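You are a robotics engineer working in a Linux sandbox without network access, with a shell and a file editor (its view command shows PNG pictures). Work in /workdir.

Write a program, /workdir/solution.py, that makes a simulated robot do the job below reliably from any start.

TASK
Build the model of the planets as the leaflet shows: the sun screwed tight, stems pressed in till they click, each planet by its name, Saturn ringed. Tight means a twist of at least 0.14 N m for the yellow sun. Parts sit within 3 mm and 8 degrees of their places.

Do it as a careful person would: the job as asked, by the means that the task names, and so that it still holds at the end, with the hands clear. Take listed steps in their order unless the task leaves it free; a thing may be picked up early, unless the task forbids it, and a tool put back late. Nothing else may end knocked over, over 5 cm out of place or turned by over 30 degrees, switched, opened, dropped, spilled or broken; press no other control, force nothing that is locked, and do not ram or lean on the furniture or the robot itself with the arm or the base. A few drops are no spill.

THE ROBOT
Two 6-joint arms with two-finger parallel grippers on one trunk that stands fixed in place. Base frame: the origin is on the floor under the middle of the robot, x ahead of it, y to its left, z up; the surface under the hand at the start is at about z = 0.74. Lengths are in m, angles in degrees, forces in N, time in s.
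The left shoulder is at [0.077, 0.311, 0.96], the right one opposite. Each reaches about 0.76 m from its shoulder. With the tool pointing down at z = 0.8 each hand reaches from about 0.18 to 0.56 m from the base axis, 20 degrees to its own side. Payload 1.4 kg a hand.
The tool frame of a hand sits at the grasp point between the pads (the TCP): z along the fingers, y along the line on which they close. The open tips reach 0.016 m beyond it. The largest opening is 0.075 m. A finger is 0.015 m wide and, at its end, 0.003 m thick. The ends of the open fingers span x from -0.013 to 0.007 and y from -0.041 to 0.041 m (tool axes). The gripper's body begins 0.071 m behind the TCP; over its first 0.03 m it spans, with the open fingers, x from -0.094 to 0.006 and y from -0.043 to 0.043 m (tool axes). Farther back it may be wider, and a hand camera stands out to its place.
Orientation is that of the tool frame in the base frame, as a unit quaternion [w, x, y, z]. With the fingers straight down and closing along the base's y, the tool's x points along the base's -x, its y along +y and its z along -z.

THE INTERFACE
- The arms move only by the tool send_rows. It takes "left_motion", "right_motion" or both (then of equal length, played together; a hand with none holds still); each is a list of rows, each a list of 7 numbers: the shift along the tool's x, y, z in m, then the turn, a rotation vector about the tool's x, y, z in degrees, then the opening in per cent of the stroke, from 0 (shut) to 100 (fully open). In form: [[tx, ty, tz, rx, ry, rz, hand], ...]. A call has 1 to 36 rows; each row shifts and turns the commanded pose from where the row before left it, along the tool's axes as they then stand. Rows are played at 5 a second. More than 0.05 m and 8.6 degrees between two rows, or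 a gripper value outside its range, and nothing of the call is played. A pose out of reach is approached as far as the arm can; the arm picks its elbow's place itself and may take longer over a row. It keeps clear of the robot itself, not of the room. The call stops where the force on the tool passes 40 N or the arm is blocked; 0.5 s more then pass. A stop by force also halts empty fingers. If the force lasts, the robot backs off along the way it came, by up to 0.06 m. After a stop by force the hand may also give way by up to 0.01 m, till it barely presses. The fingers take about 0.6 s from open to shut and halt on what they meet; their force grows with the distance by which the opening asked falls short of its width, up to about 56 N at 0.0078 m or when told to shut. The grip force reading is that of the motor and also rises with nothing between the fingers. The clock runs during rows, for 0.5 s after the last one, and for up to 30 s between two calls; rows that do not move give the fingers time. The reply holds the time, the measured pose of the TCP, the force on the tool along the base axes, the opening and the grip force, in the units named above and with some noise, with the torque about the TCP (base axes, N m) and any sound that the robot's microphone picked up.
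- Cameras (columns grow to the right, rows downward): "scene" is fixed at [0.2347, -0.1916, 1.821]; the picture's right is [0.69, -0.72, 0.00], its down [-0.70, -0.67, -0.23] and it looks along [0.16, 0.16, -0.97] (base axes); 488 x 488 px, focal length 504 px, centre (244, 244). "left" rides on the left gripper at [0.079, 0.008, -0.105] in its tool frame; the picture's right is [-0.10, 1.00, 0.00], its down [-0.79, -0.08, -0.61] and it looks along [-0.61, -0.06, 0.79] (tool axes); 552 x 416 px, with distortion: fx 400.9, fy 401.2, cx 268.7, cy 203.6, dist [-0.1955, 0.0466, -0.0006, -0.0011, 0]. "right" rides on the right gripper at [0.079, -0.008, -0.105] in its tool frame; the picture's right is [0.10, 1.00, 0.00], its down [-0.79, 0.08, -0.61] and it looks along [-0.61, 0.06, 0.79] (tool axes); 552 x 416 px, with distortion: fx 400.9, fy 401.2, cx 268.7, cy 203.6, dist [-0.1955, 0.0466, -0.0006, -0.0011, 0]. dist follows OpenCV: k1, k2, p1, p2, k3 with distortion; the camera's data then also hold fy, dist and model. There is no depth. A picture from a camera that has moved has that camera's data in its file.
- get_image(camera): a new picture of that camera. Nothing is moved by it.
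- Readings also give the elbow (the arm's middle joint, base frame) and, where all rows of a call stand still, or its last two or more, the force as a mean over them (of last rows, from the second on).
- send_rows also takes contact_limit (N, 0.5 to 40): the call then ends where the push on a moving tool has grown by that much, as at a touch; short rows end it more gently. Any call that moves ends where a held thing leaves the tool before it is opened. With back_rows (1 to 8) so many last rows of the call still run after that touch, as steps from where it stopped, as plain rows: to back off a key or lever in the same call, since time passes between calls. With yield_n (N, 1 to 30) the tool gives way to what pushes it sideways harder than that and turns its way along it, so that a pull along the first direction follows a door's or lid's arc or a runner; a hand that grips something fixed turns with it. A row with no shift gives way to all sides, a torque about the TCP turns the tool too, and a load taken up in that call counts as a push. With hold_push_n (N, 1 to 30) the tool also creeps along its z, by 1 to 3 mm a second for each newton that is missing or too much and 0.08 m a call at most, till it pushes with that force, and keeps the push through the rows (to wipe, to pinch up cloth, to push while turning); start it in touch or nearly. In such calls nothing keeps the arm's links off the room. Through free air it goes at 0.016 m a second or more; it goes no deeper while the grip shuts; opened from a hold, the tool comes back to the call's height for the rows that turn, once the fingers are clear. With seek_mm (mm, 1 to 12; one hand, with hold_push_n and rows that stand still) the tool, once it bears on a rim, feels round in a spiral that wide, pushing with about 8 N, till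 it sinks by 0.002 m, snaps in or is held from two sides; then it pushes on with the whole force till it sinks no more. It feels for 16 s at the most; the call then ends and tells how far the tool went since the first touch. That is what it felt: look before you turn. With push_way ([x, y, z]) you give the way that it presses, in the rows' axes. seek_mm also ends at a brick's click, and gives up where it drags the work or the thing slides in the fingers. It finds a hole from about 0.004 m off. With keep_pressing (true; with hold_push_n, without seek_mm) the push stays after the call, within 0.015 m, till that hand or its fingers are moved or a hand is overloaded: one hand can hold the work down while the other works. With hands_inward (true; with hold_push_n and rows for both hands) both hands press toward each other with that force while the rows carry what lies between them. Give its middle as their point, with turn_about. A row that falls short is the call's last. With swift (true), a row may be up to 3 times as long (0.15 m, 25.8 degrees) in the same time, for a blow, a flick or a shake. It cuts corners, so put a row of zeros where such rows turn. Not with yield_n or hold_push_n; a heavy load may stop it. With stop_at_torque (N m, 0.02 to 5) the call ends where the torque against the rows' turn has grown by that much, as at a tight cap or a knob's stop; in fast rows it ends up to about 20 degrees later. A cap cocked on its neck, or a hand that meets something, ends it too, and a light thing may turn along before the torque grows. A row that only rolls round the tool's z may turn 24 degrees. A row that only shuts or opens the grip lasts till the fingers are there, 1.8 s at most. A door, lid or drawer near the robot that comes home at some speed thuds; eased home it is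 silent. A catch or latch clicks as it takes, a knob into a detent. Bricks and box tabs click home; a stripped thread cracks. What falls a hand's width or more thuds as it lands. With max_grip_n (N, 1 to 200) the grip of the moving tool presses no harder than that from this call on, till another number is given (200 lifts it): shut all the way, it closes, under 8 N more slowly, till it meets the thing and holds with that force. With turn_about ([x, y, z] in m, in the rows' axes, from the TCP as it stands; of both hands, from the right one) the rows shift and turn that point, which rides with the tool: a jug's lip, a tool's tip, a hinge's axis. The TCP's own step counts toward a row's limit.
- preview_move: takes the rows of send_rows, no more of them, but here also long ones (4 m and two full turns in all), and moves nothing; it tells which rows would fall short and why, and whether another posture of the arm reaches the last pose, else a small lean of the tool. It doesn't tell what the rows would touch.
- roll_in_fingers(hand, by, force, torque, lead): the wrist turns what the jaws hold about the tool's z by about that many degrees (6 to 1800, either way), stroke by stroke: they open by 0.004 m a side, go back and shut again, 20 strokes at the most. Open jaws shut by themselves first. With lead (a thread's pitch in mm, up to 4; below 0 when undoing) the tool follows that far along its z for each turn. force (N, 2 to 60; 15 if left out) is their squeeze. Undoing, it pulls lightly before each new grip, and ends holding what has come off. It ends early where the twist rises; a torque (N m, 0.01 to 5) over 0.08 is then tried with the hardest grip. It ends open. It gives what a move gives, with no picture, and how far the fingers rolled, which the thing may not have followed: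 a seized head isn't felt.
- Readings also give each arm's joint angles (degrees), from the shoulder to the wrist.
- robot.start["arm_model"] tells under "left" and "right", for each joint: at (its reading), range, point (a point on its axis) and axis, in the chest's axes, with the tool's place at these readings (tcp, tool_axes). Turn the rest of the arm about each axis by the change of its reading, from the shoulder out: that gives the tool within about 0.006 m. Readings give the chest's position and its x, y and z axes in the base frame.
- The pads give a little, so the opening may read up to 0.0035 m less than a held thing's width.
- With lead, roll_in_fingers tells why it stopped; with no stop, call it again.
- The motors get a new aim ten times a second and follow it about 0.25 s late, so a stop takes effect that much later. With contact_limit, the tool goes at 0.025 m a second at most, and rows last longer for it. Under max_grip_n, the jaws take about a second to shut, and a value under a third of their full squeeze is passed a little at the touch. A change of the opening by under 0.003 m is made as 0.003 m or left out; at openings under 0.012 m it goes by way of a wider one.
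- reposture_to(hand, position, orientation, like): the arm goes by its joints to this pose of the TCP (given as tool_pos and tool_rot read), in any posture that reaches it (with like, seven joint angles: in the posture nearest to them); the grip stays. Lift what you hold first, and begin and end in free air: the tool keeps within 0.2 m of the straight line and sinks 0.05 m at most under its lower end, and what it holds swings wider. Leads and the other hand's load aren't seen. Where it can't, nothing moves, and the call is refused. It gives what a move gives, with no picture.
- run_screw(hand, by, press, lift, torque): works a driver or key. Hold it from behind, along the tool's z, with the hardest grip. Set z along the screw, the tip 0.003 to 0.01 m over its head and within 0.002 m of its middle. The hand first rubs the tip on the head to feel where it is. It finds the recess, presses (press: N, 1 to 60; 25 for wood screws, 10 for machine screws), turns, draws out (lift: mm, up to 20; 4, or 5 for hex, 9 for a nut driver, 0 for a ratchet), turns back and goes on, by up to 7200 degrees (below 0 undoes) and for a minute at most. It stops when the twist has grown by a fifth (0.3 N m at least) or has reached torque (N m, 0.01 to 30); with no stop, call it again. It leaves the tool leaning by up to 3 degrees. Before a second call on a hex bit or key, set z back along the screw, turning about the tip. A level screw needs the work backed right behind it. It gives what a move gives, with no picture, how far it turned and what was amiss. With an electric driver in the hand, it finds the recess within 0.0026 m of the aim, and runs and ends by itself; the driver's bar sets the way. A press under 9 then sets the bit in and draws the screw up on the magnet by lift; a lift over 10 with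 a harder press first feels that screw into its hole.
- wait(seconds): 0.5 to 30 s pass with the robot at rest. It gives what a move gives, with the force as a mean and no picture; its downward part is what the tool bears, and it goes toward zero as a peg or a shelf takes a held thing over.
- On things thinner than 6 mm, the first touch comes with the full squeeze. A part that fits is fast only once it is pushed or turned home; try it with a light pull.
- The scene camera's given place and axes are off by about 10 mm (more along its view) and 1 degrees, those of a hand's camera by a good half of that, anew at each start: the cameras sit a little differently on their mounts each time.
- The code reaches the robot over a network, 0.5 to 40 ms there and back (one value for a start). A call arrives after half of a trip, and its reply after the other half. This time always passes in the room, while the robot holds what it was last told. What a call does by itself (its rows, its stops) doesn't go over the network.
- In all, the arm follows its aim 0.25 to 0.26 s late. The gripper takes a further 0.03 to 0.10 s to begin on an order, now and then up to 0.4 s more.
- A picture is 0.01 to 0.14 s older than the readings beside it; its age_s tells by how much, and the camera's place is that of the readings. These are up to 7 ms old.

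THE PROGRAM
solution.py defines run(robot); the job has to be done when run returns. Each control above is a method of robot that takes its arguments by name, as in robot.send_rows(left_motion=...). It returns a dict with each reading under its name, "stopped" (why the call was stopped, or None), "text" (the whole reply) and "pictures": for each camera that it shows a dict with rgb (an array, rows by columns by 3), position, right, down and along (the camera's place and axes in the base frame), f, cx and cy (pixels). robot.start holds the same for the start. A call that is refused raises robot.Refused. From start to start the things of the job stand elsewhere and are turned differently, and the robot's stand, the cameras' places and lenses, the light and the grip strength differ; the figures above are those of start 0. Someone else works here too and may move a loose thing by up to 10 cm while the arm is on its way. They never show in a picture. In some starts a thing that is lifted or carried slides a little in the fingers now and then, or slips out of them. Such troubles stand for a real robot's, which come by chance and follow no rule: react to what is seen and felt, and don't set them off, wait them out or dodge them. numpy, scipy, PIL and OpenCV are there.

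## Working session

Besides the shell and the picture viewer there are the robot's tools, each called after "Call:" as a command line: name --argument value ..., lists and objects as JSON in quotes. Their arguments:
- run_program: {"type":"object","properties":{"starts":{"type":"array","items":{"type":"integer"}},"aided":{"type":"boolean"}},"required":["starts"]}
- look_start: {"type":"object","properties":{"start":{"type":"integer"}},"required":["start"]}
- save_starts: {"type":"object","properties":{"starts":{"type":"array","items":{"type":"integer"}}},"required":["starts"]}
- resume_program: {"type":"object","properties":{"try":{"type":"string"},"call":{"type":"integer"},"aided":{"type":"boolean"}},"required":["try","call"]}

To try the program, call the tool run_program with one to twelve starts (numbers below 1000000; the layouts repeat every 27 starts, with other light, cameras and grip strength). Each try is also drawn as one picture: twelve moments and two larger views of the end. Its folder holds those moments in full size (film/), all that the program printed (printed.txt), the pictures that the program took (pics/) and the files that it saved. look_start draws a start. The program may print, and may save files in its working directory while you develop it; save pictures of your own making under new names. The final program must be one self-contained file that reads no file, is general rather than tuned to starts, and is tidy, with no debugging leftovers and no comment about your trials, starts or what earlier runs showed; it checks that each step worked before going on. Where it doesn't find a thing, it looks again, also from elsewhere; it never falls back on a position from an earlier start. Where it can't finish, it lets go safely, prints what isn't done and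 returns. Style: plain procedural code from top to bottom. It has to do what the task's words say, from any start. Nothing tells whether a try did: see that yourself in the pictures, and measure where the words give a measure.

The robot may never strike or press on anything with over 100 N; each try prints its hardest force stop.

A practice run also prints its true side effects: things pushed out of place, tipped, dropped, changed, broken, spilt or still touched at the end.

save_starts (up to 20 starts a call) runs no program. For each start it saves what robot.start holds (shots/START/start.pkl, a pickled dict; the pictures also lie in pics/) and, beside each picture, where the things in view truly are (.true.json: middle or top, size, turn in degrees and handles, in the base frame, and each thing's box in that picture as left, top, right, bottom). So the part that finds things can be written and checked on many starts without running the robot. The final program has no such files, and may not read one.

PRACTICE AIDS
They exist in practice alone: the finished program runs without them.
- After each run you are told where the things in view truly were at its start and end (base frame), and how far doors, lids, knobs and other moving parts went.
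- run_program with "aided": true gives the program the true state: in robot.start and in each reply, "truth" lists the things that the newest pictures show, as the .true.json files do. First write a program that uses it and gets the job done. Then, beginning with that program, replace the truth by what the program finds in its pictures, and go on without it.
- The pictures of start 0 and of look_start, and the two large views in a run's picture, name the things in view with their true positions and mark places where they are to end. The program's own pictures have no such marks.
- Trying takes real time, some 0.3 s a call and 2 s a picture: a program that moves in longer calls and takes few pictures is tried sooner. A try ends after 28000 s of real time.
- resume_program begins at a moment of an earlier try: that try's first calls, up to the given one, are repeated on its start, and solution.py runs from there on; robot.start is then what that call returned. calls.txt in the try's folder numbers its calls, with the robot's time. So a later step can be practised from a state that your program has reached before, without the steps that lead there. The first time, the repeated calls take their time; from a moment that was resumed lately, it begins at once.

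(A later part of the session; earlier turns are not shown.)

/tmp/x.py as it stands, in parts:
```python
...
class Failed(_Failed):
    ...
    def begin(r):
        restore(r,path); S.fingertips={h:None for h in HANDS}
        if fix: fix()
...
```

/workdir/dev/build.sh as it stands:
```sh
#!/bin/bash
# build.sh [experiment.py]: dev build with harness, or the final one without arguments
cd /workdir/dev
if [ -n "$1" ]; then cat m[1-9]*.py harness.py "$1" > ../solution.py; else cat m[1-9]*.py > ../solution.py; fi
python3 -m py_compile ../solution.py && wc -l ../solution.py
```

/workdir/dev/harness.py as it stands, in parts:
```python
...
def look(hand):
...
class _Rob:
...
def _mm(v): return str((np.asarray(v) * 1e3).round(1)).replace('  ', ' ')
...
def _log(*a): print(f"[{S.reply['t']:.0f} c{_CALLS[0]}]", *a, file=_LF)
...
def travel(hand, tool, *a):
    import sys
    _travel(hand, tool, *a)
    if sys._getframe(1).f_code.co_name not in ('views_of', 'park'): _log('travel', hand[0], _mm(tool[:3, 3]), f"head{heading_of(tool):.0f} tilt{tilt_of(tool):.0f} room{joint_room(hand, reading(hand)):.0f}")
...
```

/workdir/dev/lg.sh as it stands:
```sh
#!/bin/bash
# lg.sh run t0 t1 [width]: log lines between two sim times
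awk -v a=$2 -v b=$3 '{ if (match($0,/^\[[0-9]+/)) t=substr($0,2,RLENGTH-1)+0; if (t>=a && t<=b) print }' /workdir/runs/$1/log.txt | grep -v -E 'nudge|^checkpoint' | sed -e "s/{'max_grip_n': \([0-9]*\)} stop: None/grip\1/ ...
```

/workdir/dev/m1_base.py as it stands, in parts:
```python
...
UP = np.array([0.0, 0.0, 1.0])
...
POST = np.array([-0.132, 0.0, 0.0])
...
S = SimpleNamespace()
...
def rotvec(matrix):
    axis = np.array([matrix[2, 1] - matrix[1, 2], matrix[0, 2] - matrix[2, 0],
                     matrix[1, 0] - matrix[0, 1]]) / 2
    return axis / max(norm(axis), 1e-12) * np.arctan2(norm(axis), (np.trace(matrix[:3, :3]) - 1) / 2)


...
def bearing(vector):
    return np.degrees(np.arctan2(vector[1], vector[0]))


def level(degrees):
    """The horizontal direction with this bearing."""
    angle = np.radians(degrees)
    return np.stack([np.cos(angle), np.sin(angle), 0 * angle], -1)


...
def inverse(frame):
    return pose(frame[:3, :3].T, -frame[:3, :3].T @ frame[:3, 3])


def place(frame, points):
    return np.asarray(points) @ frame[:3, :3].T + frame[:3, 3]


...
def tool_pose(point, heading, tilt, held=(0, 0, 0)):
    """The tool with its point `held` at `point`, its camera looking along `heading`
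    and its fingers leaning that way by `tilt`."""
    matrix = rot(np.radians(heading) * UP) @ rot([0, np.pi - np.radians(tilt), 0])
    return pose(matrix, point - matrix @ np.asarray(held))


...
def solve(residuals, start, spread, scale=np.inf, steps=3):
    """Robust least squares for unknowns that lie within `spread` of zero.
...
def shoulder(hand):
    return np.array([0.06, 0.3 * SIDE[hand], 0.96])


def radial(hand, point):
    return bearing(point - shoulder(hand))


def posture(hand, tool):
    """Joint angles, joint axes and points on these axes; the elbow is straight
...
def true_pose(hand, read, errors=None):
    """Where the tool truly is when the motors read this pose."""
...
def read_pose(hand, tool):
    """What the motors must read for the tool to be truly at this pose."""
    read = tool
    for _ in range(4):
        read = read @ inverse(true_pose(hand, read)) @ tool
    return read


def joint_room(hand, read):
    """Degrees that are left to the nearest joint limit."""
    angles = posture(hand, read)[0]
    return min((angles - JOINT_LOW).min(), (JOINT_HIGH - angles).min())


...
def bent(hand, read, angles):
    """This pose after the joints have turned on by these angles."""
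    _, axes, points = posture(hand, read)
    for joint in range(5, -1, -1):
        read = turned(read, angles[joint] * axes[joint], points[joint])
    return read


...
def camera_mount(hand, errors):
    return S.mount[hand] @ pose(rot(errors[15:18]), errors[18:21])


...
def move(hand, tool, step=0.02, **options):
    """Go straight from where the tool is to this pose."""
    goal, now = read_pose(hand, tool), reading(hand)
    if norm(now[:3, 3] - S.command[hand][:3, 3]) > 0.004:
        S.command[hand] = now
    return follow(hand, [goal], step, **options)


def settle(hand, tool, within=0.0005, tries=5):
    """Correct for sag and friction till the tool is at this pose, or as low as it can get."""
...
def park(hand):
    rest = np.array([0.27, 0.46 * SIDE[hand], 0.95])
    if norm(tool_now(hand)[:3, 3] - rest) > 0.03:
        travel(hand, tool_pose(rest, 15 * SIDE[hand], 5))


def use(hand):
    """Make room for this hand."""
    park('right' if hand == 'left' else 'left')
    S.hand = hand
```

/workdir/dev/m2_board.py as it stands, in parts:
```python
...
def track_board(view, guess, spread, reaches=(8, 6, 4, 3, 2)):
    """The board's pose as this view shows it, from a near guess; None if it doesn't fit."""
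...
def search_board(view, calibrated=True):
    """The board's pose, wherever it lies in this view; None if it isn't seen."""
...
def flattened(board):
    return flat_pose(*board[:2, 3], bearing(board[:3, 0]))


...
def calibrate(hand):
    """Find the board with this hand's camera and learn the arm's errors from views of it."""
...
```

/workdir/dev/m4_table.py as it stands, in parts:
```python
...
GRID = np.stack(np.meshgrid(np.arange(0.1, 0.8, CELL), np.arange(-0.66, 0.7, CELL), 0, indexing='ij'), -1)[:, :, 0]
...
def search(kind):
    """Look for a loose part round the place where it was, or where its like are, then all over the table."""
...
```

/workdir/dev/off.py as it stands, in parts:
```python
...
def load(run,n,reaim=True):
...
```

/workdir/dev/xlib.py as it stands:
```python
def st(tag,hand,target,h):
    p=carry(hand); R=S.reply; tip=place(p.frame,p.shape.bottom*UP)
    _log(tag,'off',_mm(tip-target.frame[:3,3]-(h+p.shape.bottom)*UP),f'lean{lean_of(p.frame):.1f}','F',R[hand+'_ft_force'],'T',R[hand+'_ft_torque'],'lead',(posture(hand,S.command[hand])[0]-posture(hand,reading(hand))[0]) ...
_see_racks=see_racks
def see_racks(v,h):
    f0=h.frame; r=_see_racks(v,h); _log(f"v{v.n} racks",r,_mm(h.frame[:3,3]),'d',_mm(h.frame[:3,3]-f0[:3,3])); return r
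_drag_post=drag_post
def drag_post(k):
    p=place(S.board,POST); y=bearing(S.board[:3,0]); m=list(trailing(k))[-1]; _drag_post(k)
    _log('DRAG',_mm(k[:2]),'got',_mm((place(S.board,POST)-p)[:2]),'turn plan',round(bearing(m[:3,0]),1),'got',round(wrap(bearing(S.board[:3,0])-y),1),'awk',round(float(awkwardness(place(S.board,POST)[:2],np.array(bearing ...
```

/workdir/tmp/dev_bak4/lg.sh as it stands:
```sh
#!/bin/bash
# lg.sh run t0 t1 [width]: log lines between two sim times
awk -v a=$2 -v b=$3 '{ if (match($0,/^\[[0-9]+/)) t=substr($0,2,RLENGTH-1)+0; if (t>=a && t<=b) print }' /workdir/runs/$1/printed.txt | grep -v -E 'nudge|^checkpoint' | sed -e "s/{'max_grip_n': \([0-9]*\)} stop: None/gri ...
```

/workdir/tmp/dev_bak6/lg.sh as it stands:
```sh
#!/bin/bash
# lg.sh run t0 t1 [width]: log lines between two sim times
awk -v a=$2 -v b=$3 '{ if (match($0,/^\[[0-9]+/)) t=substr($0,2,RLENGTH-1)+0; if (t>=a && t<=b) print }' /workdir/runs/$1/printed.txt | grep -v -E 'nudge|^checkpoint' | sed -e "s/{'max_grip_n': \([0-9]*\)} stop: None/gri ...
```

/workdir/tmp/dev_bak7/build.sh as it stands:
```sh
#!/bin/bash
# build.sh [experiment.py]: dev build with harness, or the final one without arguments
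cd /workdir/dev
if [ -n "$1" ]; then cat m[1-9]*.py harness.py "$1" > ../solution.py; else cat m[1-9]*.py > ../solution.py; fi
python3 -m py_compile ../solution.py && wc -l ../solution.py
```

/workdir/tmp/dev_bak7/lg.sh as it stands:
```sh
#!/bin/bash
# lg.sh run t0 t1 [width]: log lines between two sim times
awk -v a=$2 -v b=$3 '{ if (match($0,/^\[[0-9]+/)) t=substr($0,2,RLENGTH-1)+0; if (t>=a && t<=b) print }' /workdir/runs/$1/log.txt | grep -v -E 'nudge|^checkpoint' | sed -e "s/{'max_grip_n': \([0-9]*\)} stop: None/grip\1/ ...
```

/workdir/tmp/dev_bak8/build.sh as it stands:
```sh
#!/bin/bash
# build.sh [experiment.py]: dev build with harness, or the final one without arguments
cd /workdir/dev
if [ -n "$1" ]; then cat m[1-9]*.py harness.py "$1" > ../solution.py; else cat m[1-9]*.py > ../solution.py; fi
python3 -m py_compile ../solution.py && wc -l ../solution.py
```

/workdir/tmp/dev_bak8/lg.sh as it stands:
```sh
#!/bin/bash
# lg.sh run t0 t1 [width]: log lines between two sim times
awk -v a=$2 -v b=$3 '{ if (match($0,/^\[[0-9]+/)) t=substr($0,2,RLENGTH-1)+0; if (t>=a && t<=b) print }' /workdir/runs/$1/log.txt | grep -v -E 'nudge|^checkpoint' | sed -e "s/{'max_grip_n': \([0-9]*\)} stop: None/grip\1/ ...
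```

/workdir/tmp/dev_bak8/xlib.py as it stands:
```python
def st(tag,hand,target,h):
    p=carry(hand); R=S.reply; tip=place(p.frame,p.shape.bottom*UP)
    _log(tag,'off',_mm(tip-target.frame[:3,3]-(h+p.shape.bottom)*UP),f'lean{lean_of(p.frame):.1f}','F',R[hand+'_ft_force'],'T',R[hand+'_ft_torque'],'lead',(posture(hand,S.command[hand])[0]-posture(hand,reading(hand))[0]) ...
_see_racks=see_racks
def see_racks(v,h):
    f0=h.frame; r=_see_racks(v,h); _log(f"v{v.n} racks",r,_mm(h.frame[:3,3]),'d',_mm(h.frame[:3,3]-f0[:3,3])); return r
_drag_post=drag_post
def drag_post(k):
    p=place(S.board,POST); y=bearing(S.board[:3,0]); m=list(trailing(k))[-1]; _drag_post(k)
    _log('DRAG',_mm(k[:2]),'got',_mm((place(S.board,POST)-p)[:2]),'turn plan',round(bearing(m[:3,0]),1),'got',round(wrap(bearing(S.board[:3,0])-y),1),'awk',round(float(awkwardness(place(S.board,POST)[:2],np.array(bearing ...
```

View /workdir/tmp/a.png

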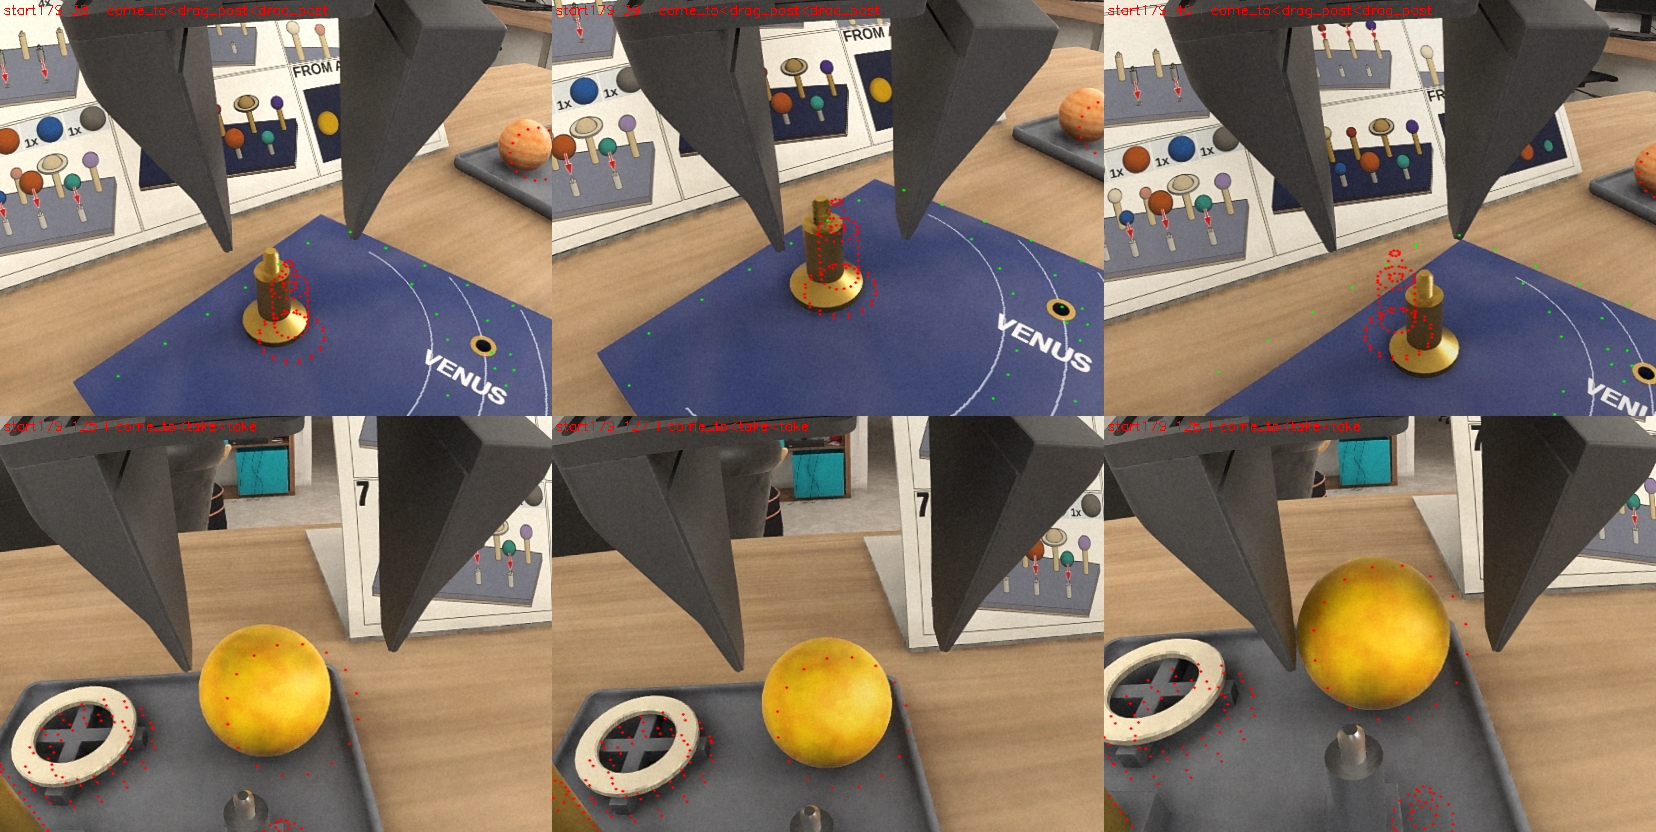

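```bash
cd /workdir; cat > dev/cr.py <<'E'
exec(open('/workdir/dev/off.py').read())
def analyse(run,hand,show=True):
    D=pickle.load(open(f'/workdir/tmp/cs_{run}.pkl','rb')); S.mount=D['mount']; S.errors=D['errors']; board=flattened(D['board'])
    print(run,hand,'err deg',np.degrees(S.errors[hand][:6]).round(2),'base',(S.errors[hand][6:9]*1e3).round(1),np.degrees(S.errors[hand][9:12]).round(2),'cam',np.degrees(S.errors[hand][15:18]).round(2),(S.errors[hand][18:]*1e3).round(1))
    last=None
    for n,h,read,seen,who,call in D['out']:
        if h!=hand: continue
        cam=board@inverse(seen); tool=cam@inverse(camera_mount(h,S.errors[h])); tp=true_pose(h,read)
        a=posture(h,read)[0]
        # joint deflections that explain it
        def res(x):
            m=inverse(bent(h,tp,x)@camera_mount(h,S.errors[h]))@cam
            return np.r_[rotvec(m)/0.003,(place(m,0.16*UP)-0.16*UP)/0.0008]
        x,r,_=solve(res,np.zeros(6),np.full(6,0.015))
        d=(tp@camera_mount(h,S.errors[h])@seen@inverse(board)); p=tool[:3,3]
        print(n,who[:22],a.round(0),'off',((place(d,p)-p)*1e3).round(1),'dq',np.degrees(x).round(2),'' if last is None else np.sign(a-last).astype(int)); last=a
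if __name__=='__main__':
    for a in sys.argv[1:]: analyse(*a.split(':'))
E
python3 dev/cr.py 050_start179:left 050_start177:left | sed 's/  */ /g'
```

```text
050_start179 left err deg [ 0.5 -0.5 1.13 2.28 0.62 -1.56] base [ 0.5 2.6 -0.4] [0.58 0.04 0.03] cam [ 0.36 -0.21 0.74] [ 4. -2.6 4.1]
18 views_of<<genexpr><cal [32. 34. 69. 77. 90. 0.] off [-0.6 0.1 -0.4] dq [ 0.1 -0.06 -0.03 -0.1 0.16 0.06] 
19 views_of<calibrate<sur [ 19. 24. 94. 48. 73. -57.] off [ 0.3 0.9 -0.9] dq [-0.2 -0.01 -0.18 0.22 -0.18 -0.11] [-1 -1 1 -1 -1 -1]
20 views_of<calibrate<sur [ 32. 48. 56. 73. 89. -90.] off [-0.1 -0.6 -0.3] dq [ 0.02 -0.09 0.1 -0.09 -0.16 -0.2 ] [ 1 1 -1 1 1 -1]
21 views_of<calibrate<sur [ 36. 57. 46. 81. 95. -37.] off [-0.6 -0.3 0.3] dq [ 0.11 -0.07 0.13 -0.24 0.07 0.06] [ 1 1 -1 1 1 1]
22 views_of<calibrate<sur [ 33. 12. 121. 16. 90. -0.] off [-0.3 -0.1 0.5] dq [ 0.08 0.17 -0.12 0.08 0.09 0.01] [-1 -1 1 -1 -1 1]
23 views_of<calibrate<sur [ 45. 24. 91. 52. 102. 50.] off [ 0.1 -0.2 -0.3] dq [ 0.04 0.03 -0.1 0.16 0.08 0.06] [ 1 1 -1 1 1 1]
24 views_of<calibrate<sur [33. 50. 57. 70. 90. 84.] off [0.7 1.5 0.4] dq [-0.28 0.2 -0.28 0.21 -0.24 -0.03] [-1 1 -1 1 -1 1]
25 views_of<calibrate<sur [33. 53. 54. 71. 90. 20.] off [ 0.3 -0.9 0.6] dq [ 0.12 -0.1 0.31 -0.19 0.14 0.1 ] [-1 1 -1 1 -1 -1]
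26 views_of<survey_views< [ 43. 19. 102. 65. 90. -0.] off [-1.9 1.5 1.2] dq [ 0.09 0.24 -0.18 -0.4 0.1 0.05] [ 1 -1 1 -1 -1 -1]
27 views_of<survey_views< [ 9. 4. 122. 61. 90. -1.] off [-3.2 2. -2.8] dq [-0.41 0.29 -1.01 0.55 -0.01 -0.21] [-1 -1 1 -1 1 -1]
31 views_of<survey_views< [22. 28. 90. 59. 90. -1.] off [-0.2 0.1 -0.3] dq [ 0.09 -0.01 -0.06 0.04 0.17 -0.1 ] [ 1 1 -1 -1 -1 1]
32 views_of<survey_views< [18. 44. 65. 57. 90. -1.] off [ 1.6 1. -0.3] dq [-0.12 -0.19 0.26 0.03 0.17 0.01] [-1 1 -1 -1 1 1]
38 come_to<drag_post<drag [22. 66. 36. 55. 90. -1.] off [8.3 2.5 2.3] dq [-0.47 -0.67 1.59 -0.03 0.28 -0.13] [ 1 1 -1 -1 -1 -1]
39 come_to<drag_post<drag [22. 71. 32. 54. 90. -2.] off [12.6 6.5 3.9] dq [-1. -0.83 2.2 -0.16 0.21 -0.24] [-1 1 -1 -1 -1 -1]
51 views_of<find_board<su [33. 39. 66. 71. 90. -1.] off [-0.4 -0.6 -0.5] dq [ 0.16 -0.12 0.06 -0.07 0.18 0.14] [ 1 -1 1 1 1 1]
52 views_of<survey_views< [ 43. 19. 102. 65. 90. -1.] off [-2. 1.6 1.1] dq [ 0.06 0.27 -0.23 -0.37 0.04 0. ] [ 1 -1 1 -1 -1 1]
53 views_of<survey_views< [ 9. 4. 122. 61. 91. -1.] off [-3.2 2.1 -3.1] dq [-0.34 0.34 -1.09 0.66 0.14 -0.04] [-1 -1 1 -1 1 -1]
56 views_of<survey_views< [-1. 24. 95. 58. 90. -1.] off [-0.1 0.6 0.4] dq [ 0.19 0.07 0.01 -0.04 0.61 0.03] [-1 1 -1 -1 -1 1]
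57 views_of<survey_views< [22. 28. 90. 59. 90. -1.] off [-0.2 -0. -0.4] dq [ 0.15 -0.11 0.04 -0.08 0.28 -0.03] [ 1 1 -1 1 1 -1]
58 views_of<survey_views< [18. 45. 64. 58. 90. -1.] off [ 1.7 1.2 -0.3] dq [-0.15 -0.18 0.24 0.04 0.17 0.05] [-1 1 -1 -1 -1 -1]
64 come_to<drag_post<drag [22. 67. 34. 56. 91. -1.] off [10.2 3.9 3.2] dq [-0.68 -0.8 1.97 -0.17 0.2 -0.27] [ 1 1 -1 -1 1 1]
65 come_to<drag_post<drag [21. 72. 31. 55. 90. -2.] off [13.5 7.8 4.4] dq [-1.13 -0.81 2.28 -0.16 0.31 -0.12] [-1 1 -1 -1 -1 -1]
77 views_of<find_board<su [33. 39. 65. 72. 90. -1.] off [-0.3 -0.7 -0.4] dq [ 0.16 -0.03 -0.04 0.07 0.15 0.11] [ 1 -1 1 1 1 1]
78 views_of<survey_views< [ 43. 19. 102. 66. 90. -1.] off [-1.7 1.4 1. ] dq [ 0.11 0.23 -0.19 -0.35 0.14 0.04] [ 1 -1 1 -1 -1 1]
79 views_of<survey_views< [ 9. 4. 122. 62. 90. -1.] off [-3.3 1.7 -2.7] dq [-0.26 0.42 -1.07 0.61 0.13 0.02] [-1 -1 1 -1 1 -1]
83 views_of<survey_views< [22. 28. 88. 60. 90. -1.] off [-0.2 0.6 -0.2] dq [ 0.05 0.01 -0.06 -0.01 0.27 -0.08] [ 1 1 -1 -1 -1 1]
84 views_of<survey_views< [18. 44. 64. 58. 91. -1.] off [ 1.6 -0. -0.4] dq [ 0.04 -0.24 0.31 0.04 0.29 0.03] [-1 1 -1 -1 1 1]
90 come_to<drag_post<drag [22. 65. 37. 55. 91. -1.] off [7.7 2.1 2.1] dq [-0.43 -0.65 1.53 -0.06 0.21 -0.11] [ 1 1 -1 -1 1 1]
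91 come_to<drag_post<drag [22. 70. 33. 53. 90. -2.] off [12.1 7.1 3.1] dq [-1.04 -0.81 2.02 -0.09 0.22 -0.26] [-1 1 -1 -1 -1 -1]
103 views_of<find_board<su [33. 40. 65. 72. 90. -1.] off [-0.2 -0.5 -0.2] dq [ 0.13 -0.13 0.14 -0.13 0.14 0.13] [ 1 -1 1 1 -1 1]
104 views_of<survey_views< [ 43. 20. 102. 65. 90. -1.] off [-2. 1.4 1.2] dq [ 0.06 0.24 -0.19 -0.4 -0. 0.03] [ 1 -1 1 -1 -1 1]
105 views_of<survey_views< [ 9. 4. 121. 62. 90. -2.] off [-2.8 2.4 -2.6] dq [-0.47 0.29 -0.93 0.53 0.05 -0.2 ] [-1 -1 1 -1 1 -1]
108 views_of<survey_views< [-1. 26. 94. 58. 90. -1.] off [0.1 0.2 0.1] dq [ 0.25 0.06 -0.03 0.07 0.62 0.17] [-1 1 -1 -1 -1 1]
109 views_of<survey_views< [22. 27. 90. 59. 90. -1.] off [-0.4 -0.2 -0.2] dq [ 0.14 -0.06 0.02 -0.08 0.2 0.03] [ 1 1 -1 1 1 -1]
110 views_of<survey_views< [18. 44. 65. 57. 90. -1.] off [ 1.8 0.8 -0.5] dq [-0.14 -0.26 0.34 0.02 0.08 0.02] [-1 1 -1 -1 1 -1]
116 come_to<drag_post<drag [22. 64. 40. 53. 91. -1.] off [ 5.6 -0.5 1.4] dq [-0.09 -0.62 1.34 -0.11 0.3 0.11] [ 1 1 -1 -1 1 1]
117 come_to<drag_post<drag [22. 69. 35. 53. 90. -2.] off [10.1 4.4 3.5] dq [-0.74 -0.68 1.88 -0.19 0.16 -0.05] [-1 1 -1 -1 -1 -1]
050_start177 left err deg [ 0.4 -0.41 -0.13 -3.48 2.7 -4.04] base [-0.4 0.4 -1.3] [0.46 0.08 0.02] cam [-0.38 -0.83 -0.34] [ 2.5 -0.5 -10.5]
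18 views_of<<genexpr><cal [25. 28. 78. 74. 90. -1.] off [-0.2 -0.6 -0.3] dq [ 0.13 -0.08 0.04 -0.01 0.09 0.09] 
19 views_of<calibrate<sur [ 12. 22. 101. 50. 76. -61.] off [ 0.1 0.8 -0.2] dq [-0.17 0.03 -0.09 0.07 -0.14 -0.09] [-1 -1 1 -1 -1 -1]
20 views_of<calibrate<sur [ 25. 45. 67. 72. 92. -94.] off [ 0.2 -0.6 -0.2] dq [ 0.02 -0.09 0.13 -0.06 -0.1 -0.12] [ 1 1 -1 1 1 -1]
21 views_of<calibrate<sur [ 29. 56. 51. 83. 97. -40.] off [-1.6 -0.4 1. ] dq [ 0.18 0.12 -0.09 -0.27 0.09 0.04] [ 1 1 -1 1 1 1]
22 views_of<calibrate<sur [ 26. 8. 127. 21. 92. -4.] off [-0.2 -0.5 0.3] dq [ 0.15 0.11 -0.06 0.06 0.19 0.14] [-1 -1 1 -1 -1 1]
23 views_of<calibrate<sur [ 39. 20. 98. 56. 104. 48.] off [ 0.1 0.2 -0.6] dq [-0.02 0.04 -0.17 0.21 0.03 -0.03] [ 1 1 -1 1 1 1]
24 views_of<calibrate<sur [26. 44. 70. 70. 93. 82.] off [1.2 1.6 0.7] dq [-0.42 -0.03 0.11 -0.08 -0.48 -0.19] [-1 1 -1 1 -1 1]
25 views_of<calibrate<sur [26. 46. 68. 70. 93. 17.] off [ 0.2 -0.9 -0.3] dq [ 0.15 -0.1 0.12 0.01 0.16 0.09] [-1 1 -1 -1 1 -1]
26 views_of<survey_views< [ 42. 20. 104. 70. 92. -3.] off [-2. 0.1 0.2] dq [ 0.2 0.12 -0.21 -0.13 -0.09 0.11] [ 1 -1 1 1 -1 -1]
27 views_of<survey_views< [ 9. 4. 123. 66. 92. -3.] off [-3.6 0.9 0.3] dq [ 0.07 0.38 -0.48 -0.3 0.27 0.24] [-1 -1 1 -1 1 1]
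30 views_of<survey_views< [-1. 25. 97. 63. 92. -4.] off [-0.9 0.1 0.2] dq [ 0.21 0.12 -0.13 -0.06 0.5 0.16] [-1 1 -1 -1 -1 -1]
31 views_of<survey_views< [22. 27. 92. 64. 92. -4.] off [-0.9 -0.6 0.3] dq [ 0.24 0.01 0.02 -0.18 0.25 0.17] [ 1 1 -1 1 -1 -1]
32 views_of<survey_views< [18. 45. 67. 63. 92. -3.] off [ 2.2 1.2 -0.4] dq [-0.11 -0.31 0.43 -0.04 0.34 0.03] [-1 1 -1 -1 1 1]
33 views_of<survey_views< [ 1. 44. 68. 61. 92. -3.] off [1.3 2.3 0.1] dq [-0.15 -0.13 0.24 0.03 0.36 -0.05] [-1 -1 1 -1 -1 -1]
```

```bash
cd /workdir; for r in runs/04[349]_* runs/050_*; do echo "== $r"; python3 - $r <<'E'
import sys,re,numpy as np
L=open(sys.argv[1]+'/log.txt').read().splitlines() if __import__('os').path.exists(sys.argv[1]+'/log.txt') else []
def vec(s): return np.array(s.split(),float)
inv={}; room=None; out={}
for l in L:
    if ' parts ' in l and not inv:
        for k,v in re.findall(r'(\w+)\[([-\d ]+)\]',l.split('parts')[1]): inv[k]=vec(v)
    m=re.search(r'travel .* room(-?\d+)',l)
    if m: room=m.group(1)
    m=re.search(r'v\d+ (sun|ring|Jupiter|Saturn)/loose ok .* at\[([^\]]*)\]',l)
    if m and inv and m.group(1) in inv: out.setdefault(m.group(1),['r'+str(room)]).append(str((vec(m.group(2))-inv[m.group(1)]).round().astype(int)))
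print('  '.join(k+' '+''.join(v[:3]) for k,v in out.items()))
E
done | paste - - | sed 's/  */ /g; s/runs.//' 
```

```text
== 043_start113	sun r28[ 2 -2 3][ 2 -3 4]
== 043_start118	sun r24[ 8 -2 3][ 9 -1 4] Saturn r15[ 3 -2 2][ 2 -1 4]
== 043_start120	sun r32[-1 -1 1][-1 -1 1]
== 043_start124	sun r30[-3 3 4][-4 5 4] Saturn r24[ 2 -1 3][ 3 -2 2] ring r18[-2 -4 5][-4 -4 4] Jupiter r14[-5 1 4][-5 1 6]
== 043_start128	sun r27[1 1 2][1 1 3] Saturn r24[-5 -4 5][-4 -2 6] ring r33[-3 -4 10][-3 -4 9] Jupiter r19[ 0 -1 5][ 0 -3 6]
== 043_start134	sun r31[-1 0 3][-1 -3 2] Saturn r35[-1 0 3][-1 0 4] ring r31[-6 -5 3][-6 -5 6] Jupiter r27[-9 -5 3][-10 -6 2]
== 044_start135	sun r24[1 2 3][1 3 3] Saturn r30[ 8 -2 -1][ 9 -3 -2] ring r28[-9 -5 3][-11 -5 5] Jupiter r18[-3 -3 4][-3 -3 4]
== 044_start136	
== 044_start137	sun r26[-2 2 5][-2 3 4] Saturn r25[4 1 1][5 1 0] ring r28[-6 -5 2][-10 -3 4] Jupiter r27[ 0 -4 6][ 0 -3 5]
== 044_start139	sun r23[0 2 5][-1 3 5] Saturn r23[-4 -1 9][-3 -2 7] ring r27[-3 -2 6][-4 -3 6] Jupiter r23[ 0 -2 4][ 2 -2 4]
== 044_start140	sun r26[-1 1 4][-2 1 4] Saturn r27[3 3 1][3 4 1] ring r28[-17 -10 6][-18 -10 6] Jupiter r29[-1 2 1][-2 2 2]
== 044_start145	sun r25[ 8 -3 3][10 -3 5] Saturn r23[ 0 -1 5][0 0 5] Jupiter r25[-1 -2 2][-2 -2 3]
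== 044_start147	sun r31[1 2 1][1 4 2] Saturn r28[-3 -3 1][-3 -1 1] ring r20[ 1 -2 3][-1 -2 2] Jupiter r13[-4 -6 4][-5 -7 4]
== 049_start163	sun r19[1 0 2][1 2 1] Saturn r31[ 6 -4 0][ 0 -3 4] ring r26[-1 -4 2][-2 -4 1] Jupiter r11[-6 0 4][-6 -2 4]
== 049_start165	sun r17[-2 1 6][-2 2 6] Saturn r15[4 1 7][3 0 7] ring r16[-4 1 6][-3 1 5] Jupiter r28[ 4 -2 2][ 4 -1 2]
== 049_start168	sun r26[ 5 -1 -1][ 5 -1 -2] Saturn r31[ 0 -1 5][-2 -1 4] ring r46[2 2 2][-2 1 3] Jupiter r32[ 8 -4 0][ 9 -5 0]
== 049_start169	sun r14[6 2 7][10 4 7] Saturn r24[ 2 -2 5][2 0 4] ring r24[-7 -1 4][-10 -2 3] Jupiter r17[8 4 1][12 6 5]
== 049_start170	sun r28[2 1 0][3 1 0] Saturn r21[ 7 -4 1][1 2 5] ring r44[-1 -3 0][-1 -4 0] Jupiter r15[6 1 4][7 3 5]
== 049_start171	sun r14[13 7 8][16 7 9] Saturn r21[-1 2 4][-1 2 3] ring r50[ 2 -2 1][ 1 -1 1] Jupiter r17[1 0 2][0 3 1]
== 050_start173	sun r21[1 0 2][1 0 2] Saturn r15[ 0 -2 3][-1 -1 3] ring r15[-1 -1 0][-1 -2 1] Jupiter r16[ 0 -3 0][ 0 -3 1]
== 050_start175	sun r24[0 3 5][0 4 4] Saturn r21[-3 1 3][-3 1 4] ring r22[2 0 2][2 0 2] Jupiter r16[-3 2 3][-3 3 2]
== 050_start176	sun r22[6 1 2][6 0 3] Saturn r14[-2 -1 4][-2 0 5] ring r28[-2 0 3][-3 0 2] Jupiter r19[-1 2 1][-1 1 2]
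== 050_start177	sun r25[-1 -8 6][-1 -5 6] Saturn r30[2 0 1][3 0 2] ring r28[-2 9 -2][-2 11 -4] Jupiter r27[0 1 1][0 2 2]
== 050_start179	sun r17[8 9 7][12 15 8]
== 050_start180	sun r19[1 0 4][2 0 4] Saturn r21[-2 -5 6][-2 -4 7] ring r16[2 1 1][0 1 3] Jupiter r24[ 0 -1 2][ 0 -2 2]
```

```bash
cd /workdir/dev; cat > x30.py <<'E'
def run(robot):
    begin(_Rob(robot)); h='left'
    S.bare, S.low, S.seen = np.zeros((3, *GRID.shape[:2]), bool)
    use(h); calibrate(h); board=S.board.copy()
    _log({k:(v if k!='joints' else [j['range'] for j in v]) for k,v in robot.start['arm_model'][h].items()})
    post=place(board,POST); out=level(radial(h,post)); R=[]
    def probe(tool):
        move(h,tool); settle(h,tool,0.002,2); v=look(h)
        b=track_board(v,board,np.repeat([0.02,0.008],3),(12,10,8,6,4,3,2))
        if b is None: b=search_board(v)
        p=v.tool[:3,3]; r=S.reply
        _log('v',v.n,_mm(p),'J',r['left_joint angles'],posture(h,v.read)[0].round(1),'off',None if b is None else (_mm(place(b@inverse(board),p)-p),np.degrees(rotvec(b@inverse(board))).round(2)),r['chest position'],r['left_ft_force'],_mm(S.command[h][:3,3]-v.read[:3,3]))
    for z,tilt in ((0.83,20),(0.88,10)):
        pts=[np.r_[(shoulder(h)+r*out)[:2],z] for r in np.arange(0.44,0.62,0.012)]
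        tools=[tool_pose(p,bearing(out),tilt) for p in pts]; tools=[t for t in tools if 6<joint_room(h,read_pose(h,t))<50]
        travel(h,tools[0])
        for t in tools+tools[-3::-3]: probe(t)
    park(h)
E
cat xlib.py x30.py > /tmp/x.py; ./build.sh /tmp/x.py
```

```text
2485 ../solution.py
```

Call:
run_program --starts '[179]' --aided true

```text
start 179: the program ran to its end; ended at 68 s after 62 calls; force stops 0; side effects: none; picture: runs/051_start179/film.png
truly, at the start (base frame, m): planet board middle [0.468, 0.049, 0.77], turned -161.0 degrees; cream planet middle [0.44, -0.17, 0.757], turned -90.0 degrees; blue planet middle [0.573, -0.25, 0.757], turned -90.0 degrees; red planet middle [0.505, -0.17, 0.755], turned -90.0 degrees; orange planet middle [0.645, -0.17, 0.766], turned -90.0 degrees; planet ring middle [0.632, 0.41, 0.755], turned -90.0 degrees; beige planet middle [0.645, -0.25, 0.762], turned -90.0 degrees; teal planet middle [0.44, -0.25, 0.76], turned -90.0 degrees; purple planet middle [0.573, -0.17, 0.759], turned -90.0 degrees; short silver stem middle [0.314, 0.292, 0.746], turned 72.0 degrees; long gold stem middle [0.435, 0.4, 0.786], turned -90.0 degrees; short silver stem middle [0.48, 0.33, 0.771], turned -90.0 degrees; long gold stem middle [0.48, 0.4, 0.786], turned -90.0 degrees; short silver stem middle [0.525, 0.33, 0.771], turned -90.0 degrees; long gold stem middle [0.525, 0.4, 0.786], turned -90.0 degrees; short silver stem middle [0.57, 0.33, 0.771], turned -90.0 degrees
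truly, at the end (base frame, m): planet board middle [0.468, 0.049, 0.77], turned -161.0 degrees; cream planet middle [0.44, -0.17, 0.757], turned -90.0 degrees; blue planet middle [0.573, -0.25, 0.757], turned -90.0 degrees; red planet middle [0.505, -0.17, 0.755], turned -90.0 degrees; orange planet middle [0.645, -0.17, 0.766], turned -90.0 degrees; planet ring middle [0.632, 0.41, 0.755], turned -90.0 degrees; beige planet middle [0.645, -0.25, 0.762], turned -90.0 degrees; teal planet middle [0.44, -0.25, 0.76], turned -90.0 degrees; purple planet middle [0.573, -0.17, 0.759], turned -90.0 degrees; short silver stem middle [0.314, 0.292, 0.746], turned 72.0 degrees; long gold stem middle [0.435, 0.4, 0.786], turned -90.0 degrees; short silver stem middle [0.48, 0.33, 0.771], turned -90.0 degrees; long gold stem middle [0.48, 0.4, 0.786], turned -90.0 degrees; short silver stem middle [0.525, 0.33, 0.771], turned -90.0 degrees; long gold stem middle [0.525, 0.4, 0.786], turned -90.0 degrees; long gold stem middle [0.57, 0.4, 0.786], turned -90.0 degrees
```

```bash
cd /workdir; cat runs/051_start179/log.txt | sed 's/  */ /g; s/array//' | cut -c1-420
```

```text
[32 c16] {'at': [-38.97, 4.53, 0.0, 92.93, 82.98, 90.76, -38.94], 'range': [[-148.0, 173.0], [-88.0, 118.0], [0.0, 0.0], [2.0, 175.0], [-88.0, 88.0], [2.0, 178.0], [-118.0, 118.0]], 'point': [[0.06, 0.3, -0.0409], [0.0756, 0.3126, 0.0], [0.0756, 0.3126, 0.0], [0.0918, 0.3257, 0.2632], [0.2867, 0.4834, 0.2908], [0.317, 0.5079, 0.2165], [0.2857, 0.4832, 0.1815]], 'axis': [[0.0, 0.0, -1.0], [-0.6289, 0.7775, 0.0], [0.0,
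[35 c17] travel l [523.3 112. 830. ] head-22 tilt20 room50
[36 c20] v 9 [523. 112.2 829.4] J [22.1, 48.4, 0.0, 70.3, 38.0, 90.2, -0.3] [22.1 48.5 70.3 37.9 90.2 -0.3] off ('[ 1.7 0.5 -0.4]', ([-0.1 , -0.26, 0.17])) [-0.0, 0.0002, 0.9601] [6.8, -4.0, 0.7] [ 0.5 -0.2 -3.2]
[38 c23] v 10 [534.9 107.5 830.2] J [22.2, 51.7, 0.0, 64.1, 40.9, 90.2, -0.3] [22.1 51.7 64.2 40.8 90.1 -0.4] off ('[ 1.9 0.2 -0.6]', ([-0.05, -0.32, 0.08])) [-0.0, 0.0002, 0.9601] [-3.9, 0.6, -0.7] [ 1.4 -0.5 -0.8]
[39 c25] v 11 [544.3 103.3 830.4] J [22.2, 54.5, 0.0, 58.9, 43.3, 90.2, -0.3] [22.2 54.5 58.8 43.3 90.2 -0.3] off ('[ 1.9 -0.3 -0.8]', ([-0.06, -0.23, 0.09])) [-0.0, 0.0002, 0.9601] [-9.3, 3.0, -0.6] [ 1.2 -0.3 -0.4]
[40 c28] v 12 [557.8 97.8 830.6] J [22.2, 59.1, 0.0, 50.1, 47.5, 90.2, -0.4] [22.2 59.4 49.6 47.8 90.1 -0.3] off ('[ 2.5 -1.1 -0.4]', ([ 0.1 , -0.14, 0.21])) [-0.0, 0.0002, 0.9601] [-7.0, 3.0, -1.2] [ 1. 0.4 -0.8]
[41 c30] v 13 [567.3 95.3 831.2] J [22.1, 62.9, 0.0, 42.7, 51.1, 90.2, -0.4] [22.1 63. 42.5 51.2 90.2 -0.5] off None [-0.0, 0.0002, 0.9601] [-8.1, 3.2, -1.4] [ 0.4 -1.4 -1.2]
[46 c34] v 14 [578.9 88.6 830. ] J [22.2, 70.7, 0.0, 27.5, 58.7, 89.9, -0.3] [22.1 71.3 26.3 59.3 89.9 -0.3] off ('[15.7 10. 4.8]', ([-0.01, -0.81, 1.12])) [-0.0, 0.0002, 0.9601] [11.9, -5.1, -0.2] [2. 0.9 2.1]
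[49 c38] v 15 [558. 98. 835.] J [22.1, 58.3, 0.0, 50.7, 47.1, 90.0, -0.5] [22.1 58.2 51. 46.9 90. -0.5] off ('[ 2.8 -0.4 -0.6]', ([ 0.11, -0.37, 0.26])) [-0.0, 0.0002, 0.9601] [-5.7, 2.0, -0.7] [ 1.3 0.1 -3.3]
[51 c41] v 16 [522.7 112.3 830. ] J [22.1, 48.3, 0.0, 70.2, 38.3, 90.0, -0.5] [22.1 48.4 70.2 38.1 90. -0.5] off ('[2.2 0.8 0. ]', ([-0.08, -0.32, 0.17])) [-0.0, 0.0002, 0.9601] [3.1, -1.5, -0.5] [ 2.6 -0.6 3. ]
[53 c42] travel l [467.7 134.6 880. ] head-22 tilt10 room33
[54 c44] v 17 [467. 134.5 881.5] J [22.1, 41.0, 0.0, 70.2, 55.5, 90.0, -0.6] [22.1 41.1 70.2 55.5 90.1 -0.5] off ('[ 0.8 0.6 -0.7]', ([ 0.31, -0.13, 0.18])) [-0.0, 0.0002, 0.9601] [-3.0, 1.1, 0.2] [ 0.7 0.1 -1.5]
[55 c46] v 18 [477.6 130.3 879.8] J [22.1, 44.3, 0.0, 65.1, 57.5, 90.0, -0.6] [22.1 44.3 65.1 57.5 89.9 -0.7] off ('[ 0.8 0.5 -0.6]', ([ 0.17, -0.1 , 0.08])) [-0.0, 0.0002, 0.9601] [-7.1, 2.5, -1.9] [ 1.2 -0.2 0.2]
[56 c48] v 19 [488.9 125.7 879.6] J [22.1, 47.6, 0.0, 59.2, 60.0, 90.0, -0.6] [22.1 47.6 59.4 59.8 89.9 -0.7] off ('[ 1.1 0.1 -0.9]', ([ 0.16, -0.16, 0.08])) [-0.0, 0.0002, 0.9601] [-9.2, 3.1, -1.5] [ 1. -0.1 0.4]
[56 c50] v 20 [500.2 122. 879.5] J [22.0, 51.4, 0.0, 52.4, 63.0, 90.0, -0.7] [22. 51.3 52.7 62.8 89.9 -0.7] off ('[ 1.6 0.7 -1. ]', ([ 0.13, -0.18, 0.2 ])) [-0.0, 0.0002, 0.9601] [-8.6, 2.9, -1.5] [ 0.8 -1. 0.5]
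[58 c53] v 21 [512.9 116.6 880.8] J [22.0, 56.6, 0.0, 42.4, 67.8, 90.0, -0.7] [22. 56.7 42.4 67.8 90. -0.7] off ('[ 3.1 -0.4 -0.5]', ([ 0.21, -0.26, 0.06])) [-0.0, 0.0002, 0.9601] [-5.9, 2.6, -1.5] [ 0.3 -2.3 -0.3]
[60 c56] v 22 [523.3 112.3 880.6] J [22.1, 61.9, 0.0, 32.5, 72.4, 90.1, -0.3] [22. 62. 32.3 72.4 90.1 -0.3] off ('[9.6 4.1 2. ]', ([ 0.24, -0.61, 0.6 ])) [-0.0, 0.0002, 0.9601] [-8.3, 5.1, -1.9] [ 0.7 -3.2 -1.5]
[61 c58] v 23 [501.3 121.9 878.4] J [21.9, 52.1, 0.0, 51.4, 63.6, 89.9, -0.4] [21.9 52.1 51.4 63.5 89.9 -0.4] off ('[ 1.9 0.4 -0.4]', ([ 0.11, -0.16, 0.12])) [-0.0, 0.0002, 0.9601] [-1.2, 0.3, 1.0] [-0.2 -0.9 1.7]
[63 c61] v 24 [466.9 135.1 879.6] J [22.1, 41.2, 0.0, 70.4, 55.3, 90.0, -0.8] [22.1 41.3 70.4 55.3 90. -0.8] off ('[0.4 0.1 0. ]', ([ 0.25, -0.2 , 0. ])) [-0.0, 0.0002, 0.9601] [5.0, -1.6, 1.1] [ 2.6 -2.4 3. ]
```

```bash
cd /workdir
dev/lg.sh 050_start175 150 1120 165 | sed 's/  */ /g' | grep -v -E "grip(200|8) .*gap 0.07|post/placed" | awk 'NR<62 || /FAILED|DONE/' 
```

```text
[153 c79] travel l [ 316.5 -183.9 830.3] head-62 tilt20 room23
[161 c90] l grip200 F [1.2, -0.5, 0.3] gap 0.0134 tool [ 316.7 -187.9 795.3] tilt20.2 cmd-read [-1.2 2.5 -8. ]
[168 c95] l grip200 F [1.5, -2.2, 0.2] gap 0.0398 tool [313.8 -85.1 792.9] tilt19.8 cmd-read [ 0.5 1.3 -0.3]
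[173 c99] DRAG [ 0. 90.] got [-7.2 99.9] turn plan -15.6 got -17.4 awk 19.8
[176 c100] travel l [309.3 -85. 829.5] head-57 tilt15 room46
[181 c106] l grip200 F [-0.8, 3.2, -0.5] gap 0.0137 tool [308. -87.1 787.6] tilt14.7 cmd-read [ 0.7 -1.1 2.1]
[188 c111] l grip200 F [1.5, -1.0, 0.0] gap 0.0395 tool [266.3 8.9 783.5] tilt14.2 cmd-read [1. 0.2 3.1]
[192 c114] DRAG [-34.4 83.1] got [-41.2 88.9] turn plan -15.5 got -14.8 awk 11.0
[195 c115] travel l [267.8 2.6 829.8] head-45 tilt10 room51
[201 c123] l grip200 F [0.2, -0.3, 0.6] gap 0.0136 tool [266.7 0.7 788. ] tilt9.9 cmd-read [ 1.5 -2.6 4.2]
[206 c128] l grip200 F [0.6, -0.7, 1.2] gap 0.0398 tool [231.8 35.4 786.7] tilt13.1 cmd-read [-0.8 1.3 0.1]
[211 c132] DRAG [-31.8 31.8] got [-34.3 33.3] turn plan -5.0 got -2.6 awk 5.7
[211 c132] DONE bring_board_near 78 s, wall 394
[215 c133] travel l [631.3 144.1 822.2] head-5 tilt30 room24
[215 c134] v47 sun/loose ok q1.00 s1.00 at[636.7 147.4 773. ] d[-1. 3.8 -2.8] lean0.0 intool[21.5 4.4 47.8]
[218 c137] v48 sun/loose ok q0.83 s1.00 at[636.8 148.2 771.9] d[0.5 0.8 0.9] lean0.0 intool[ 6.7 -0.7 22.3]
[222 c142] l grip200 F [-3.0, 1.6, 0.2] gap 0.0587 tool [632.3 147.7 775.7] tilt30.0 cmd-read [ 0.6 -0.6 1.5]
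[225 c146] FAILED the fingers did not get down to the sun part take<take<fetch<set_sun<screw_sun
[237 c155] travel l [636.1 145.7 826.8] head-5 tilt30 room20
[237 c156] v50 sun/loose ok q1.00 s0.42 at[636. 145.1 772.9] d[ 5.7 -0.7 -1.3] lean0.0 intool[27.8 -1.7 47.7]
[239 c159] v51 sun/loose ok q0.89 s0.96 at[636.9 145.1 773.2] d[-0.9 0.1 0.1] lean0.0 intool[ 5. -0.4 20.6]
[244 c164] l grip200 F [2.7, -1.4, 0.1] gap 0.0587 tool [630.4 145.3 779.1] tilt29.9 cmd-read [ 0.8 2.5 -2.1]
[247 c168] FAILED the fingers did not get down to the sun part take<take<fetch<set_sun<screw_sun
[332 c223] board [366.2 11.7 760. ] -8.5 parts post[236 31 760] long[429 213 787] long[474 215 787] long[520 218 786] long[565 220 786] short[433 143 772] short[477
[353 c224] travel l [630.8 144.2 822.2] head-5 tilt30 room23
[353 c225] v75 sun/loose ok q1.00 s1.00 at[636.6 148.2 772.9] d[-1.3 4.5 -2.6] lean0.0 intool[22.7 6.1 48.6]
[355 c227] v76 sun/loose ok q0.83 s0.98 at[635.6 148. 772.6] d[ 1. -0.2 -0.2] lean0.0 intool[ 6.6 0.9 21.8]
[358 c230] l grip200 F [-5.1, 1.2, -0.4] gap 0.0587 tool [629.2 149.2 772.9] tilt29.8 cmd-read [-0.6 -0.3 -0.5]
[362 c235] l grip200 F [-4.0, 1.3, -0.1] gap 0.0517 tool [628. 148.8 775.3] tilt29.3 cmd-read [ 1.9 -0.2 5.8]
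[364 c237] TOOK sun left tilt30 room30
[364 c238] v77 sun/held q0.32!/0.95 s0.77 d[-2.8 -0.3 -3. ] lean0.6 intool[-8.1 -0.3 3. ] gap0.0517
[371 c239] travel l [231.7 102.2 925. ] head-87 tilt0 room27
[371 c240] v78 sun/held q0.74/0.76 s0.79 d[ 0.1 0. -0. ] lean29.0 intool[-8. -0.3 3. ] gap0.0517
[374 c242] travel l [235.5 39.8 866.1] head-87 tilt29 room44
[374 c243] v79 sun/held q0.76/0.76 s0.79 d[-0.1 0.1 0.1] lean0.2 intool[-8.1 -0.3 3.1] gap0.0517
[376 c245] v80 sun/held q0.82/0.82 s0.79 d[-0.1 0. 0.1] lean0.1 intool[-8.2 -0.2 3.2] gap0.0517
[377 c247] v81 sun/held q0.82/0.82 s0.79 d[-0.1 -0. 0.1] lean0.1 intool[-8.2 -0.3 3.2] gap0.0517
[380 c251] v82 sun/held q0.76/0.76 s0.79 d[-0. -0. 0.] lean0.1 intool[-8.2 -0.3 3.3] gap0.0517
[382 c255] v83 sun/held q0.74/0.74 s0.79 d[-0. -0. 0.] lean0.2 intool[-8.3 -0.3 3.3] gap0.0517
[384 c256] push4/0 off [-0.3 2. -4.9] lean0.6 F [-1.6, 0.3, 3.6] T [0.03, -0.29, -0.07]
[384 c257] v84 sun/held q0.74/0.74 s0.79 d[-0.1 -0. -0. ] lean0.6 intool[-8.3 -0.3 3.3] gap0.0517
[384 c257] sunk? True [ 0.3 0. -4.5] est [235.7 32.3 820.9] true ('planet board', [0.373, 0.01, 0.77], 0)
[384 c257] IN sun 10
[385 c258] push5/0 off [ 0.3 0.4 -4.8] lean0.7 F [-0.4, -0.5, 7.0] T [0.06, -0.3, 0.0]
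[385 c259] v85 sun/held q0.74/0.74 s0.79 d[-0. -0. 0.] lean0.7 intool[-8.3 -0.3 3.3] gap0.0517
[387 c260] SEAT sun [ 0.6 -0.8 -3.9] ('planet board', [0.373, 0.01, 0.77], 0)
[388 c261] l grip200 F [-0.1, 0.3, 0.6] gap 0.0666 tool [236.2 40.7 820.1] tilt29.3 cmd-read [-3.9 0.2 -3.5]
[389 c263] v86 sun/placed ok q0.81 s1.00 at[236.8 32.3 821.6] d[0.7 0.3 1.6] lean0.0 intool[ 6.3 0.5 30.1]
[389 c263] shows sun 86 True
[398 c265] travel l [234.5 30.2 877.3] head48 tilt0 room22
[398 c266] v87 sun/placed ok q0.96 s1.00 at[236.6 34.3 821.5] d[ 0.3 0.2 -0.1] lean0.0 intool[-4.3 0.5 54.9]
[400 c269] v88 sun/placed ok q0.94 s1.00 at[236.9 34.2 821.5] d[0.3 0.2 0.1] lean0.0 intool[-3.5 -1.4 24. ]
[404 c275] v89 sun/placed ok q0.81 s1.00 at[236.8 34.2 821.7] d[ 0.3 0.3 -0.1] lean0.0 intool[-2.8 -1.7 2.5]
[410 c279] l grip8 F [-1.4, 1.8, 1.0] gap 0.0526 tool [235. 32.6 826. ] tilt-0.1 cmd-read [ 0.9 -0.5 1.9]
[423 c289] turn (105, -105, 30) -105 [0.09 0.07 0.05 0.09 0.1 0.08 0.07] h 62.4 yaw -8.8
[430 c291] v90 sun/placed ok q0.94 s1.00 at[237. 34.2 820.6] d[0.4 0.1 1.1] lean0.0 intool[-4.1 -1.7 0.4]
[434 c293] l grip8 F [-2.1, 0.4, 0.8] gap 0.0529 tool [235.3 32.7 825.1] tilt-0.3 cmd-read [ 1. -1.3 2.9]
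[448 c303] turn (105, -105, 30) -105 [0.09 0.06 0.1 0.08 0.05 0.09 0.08] h 61.6 yaw -8.7
[455 c305] v91 sun/placed ok q0.85 s1.00 at[237.1 34. 820.4] d[0.4 0. 0.2] lean0.0 intool[-4.2 -1.4 0.4]
[458 c307] l grip8 F [-0.2, 0.5, -0.3] gap 0.0529 tool [235.3 32.8 824.6] tilt-0.2 cmd-read [ 0.8 -1.2 2.6]
[472 c317] turn (105, -105, 30) -105 [0.06 0.04 0.09 0.05 0.12 0.07 0.07] h 61.1 yaw -8.7
[811 c610] FAILED the sun did not come tight screw_sun<traced<persist<persist<run
```

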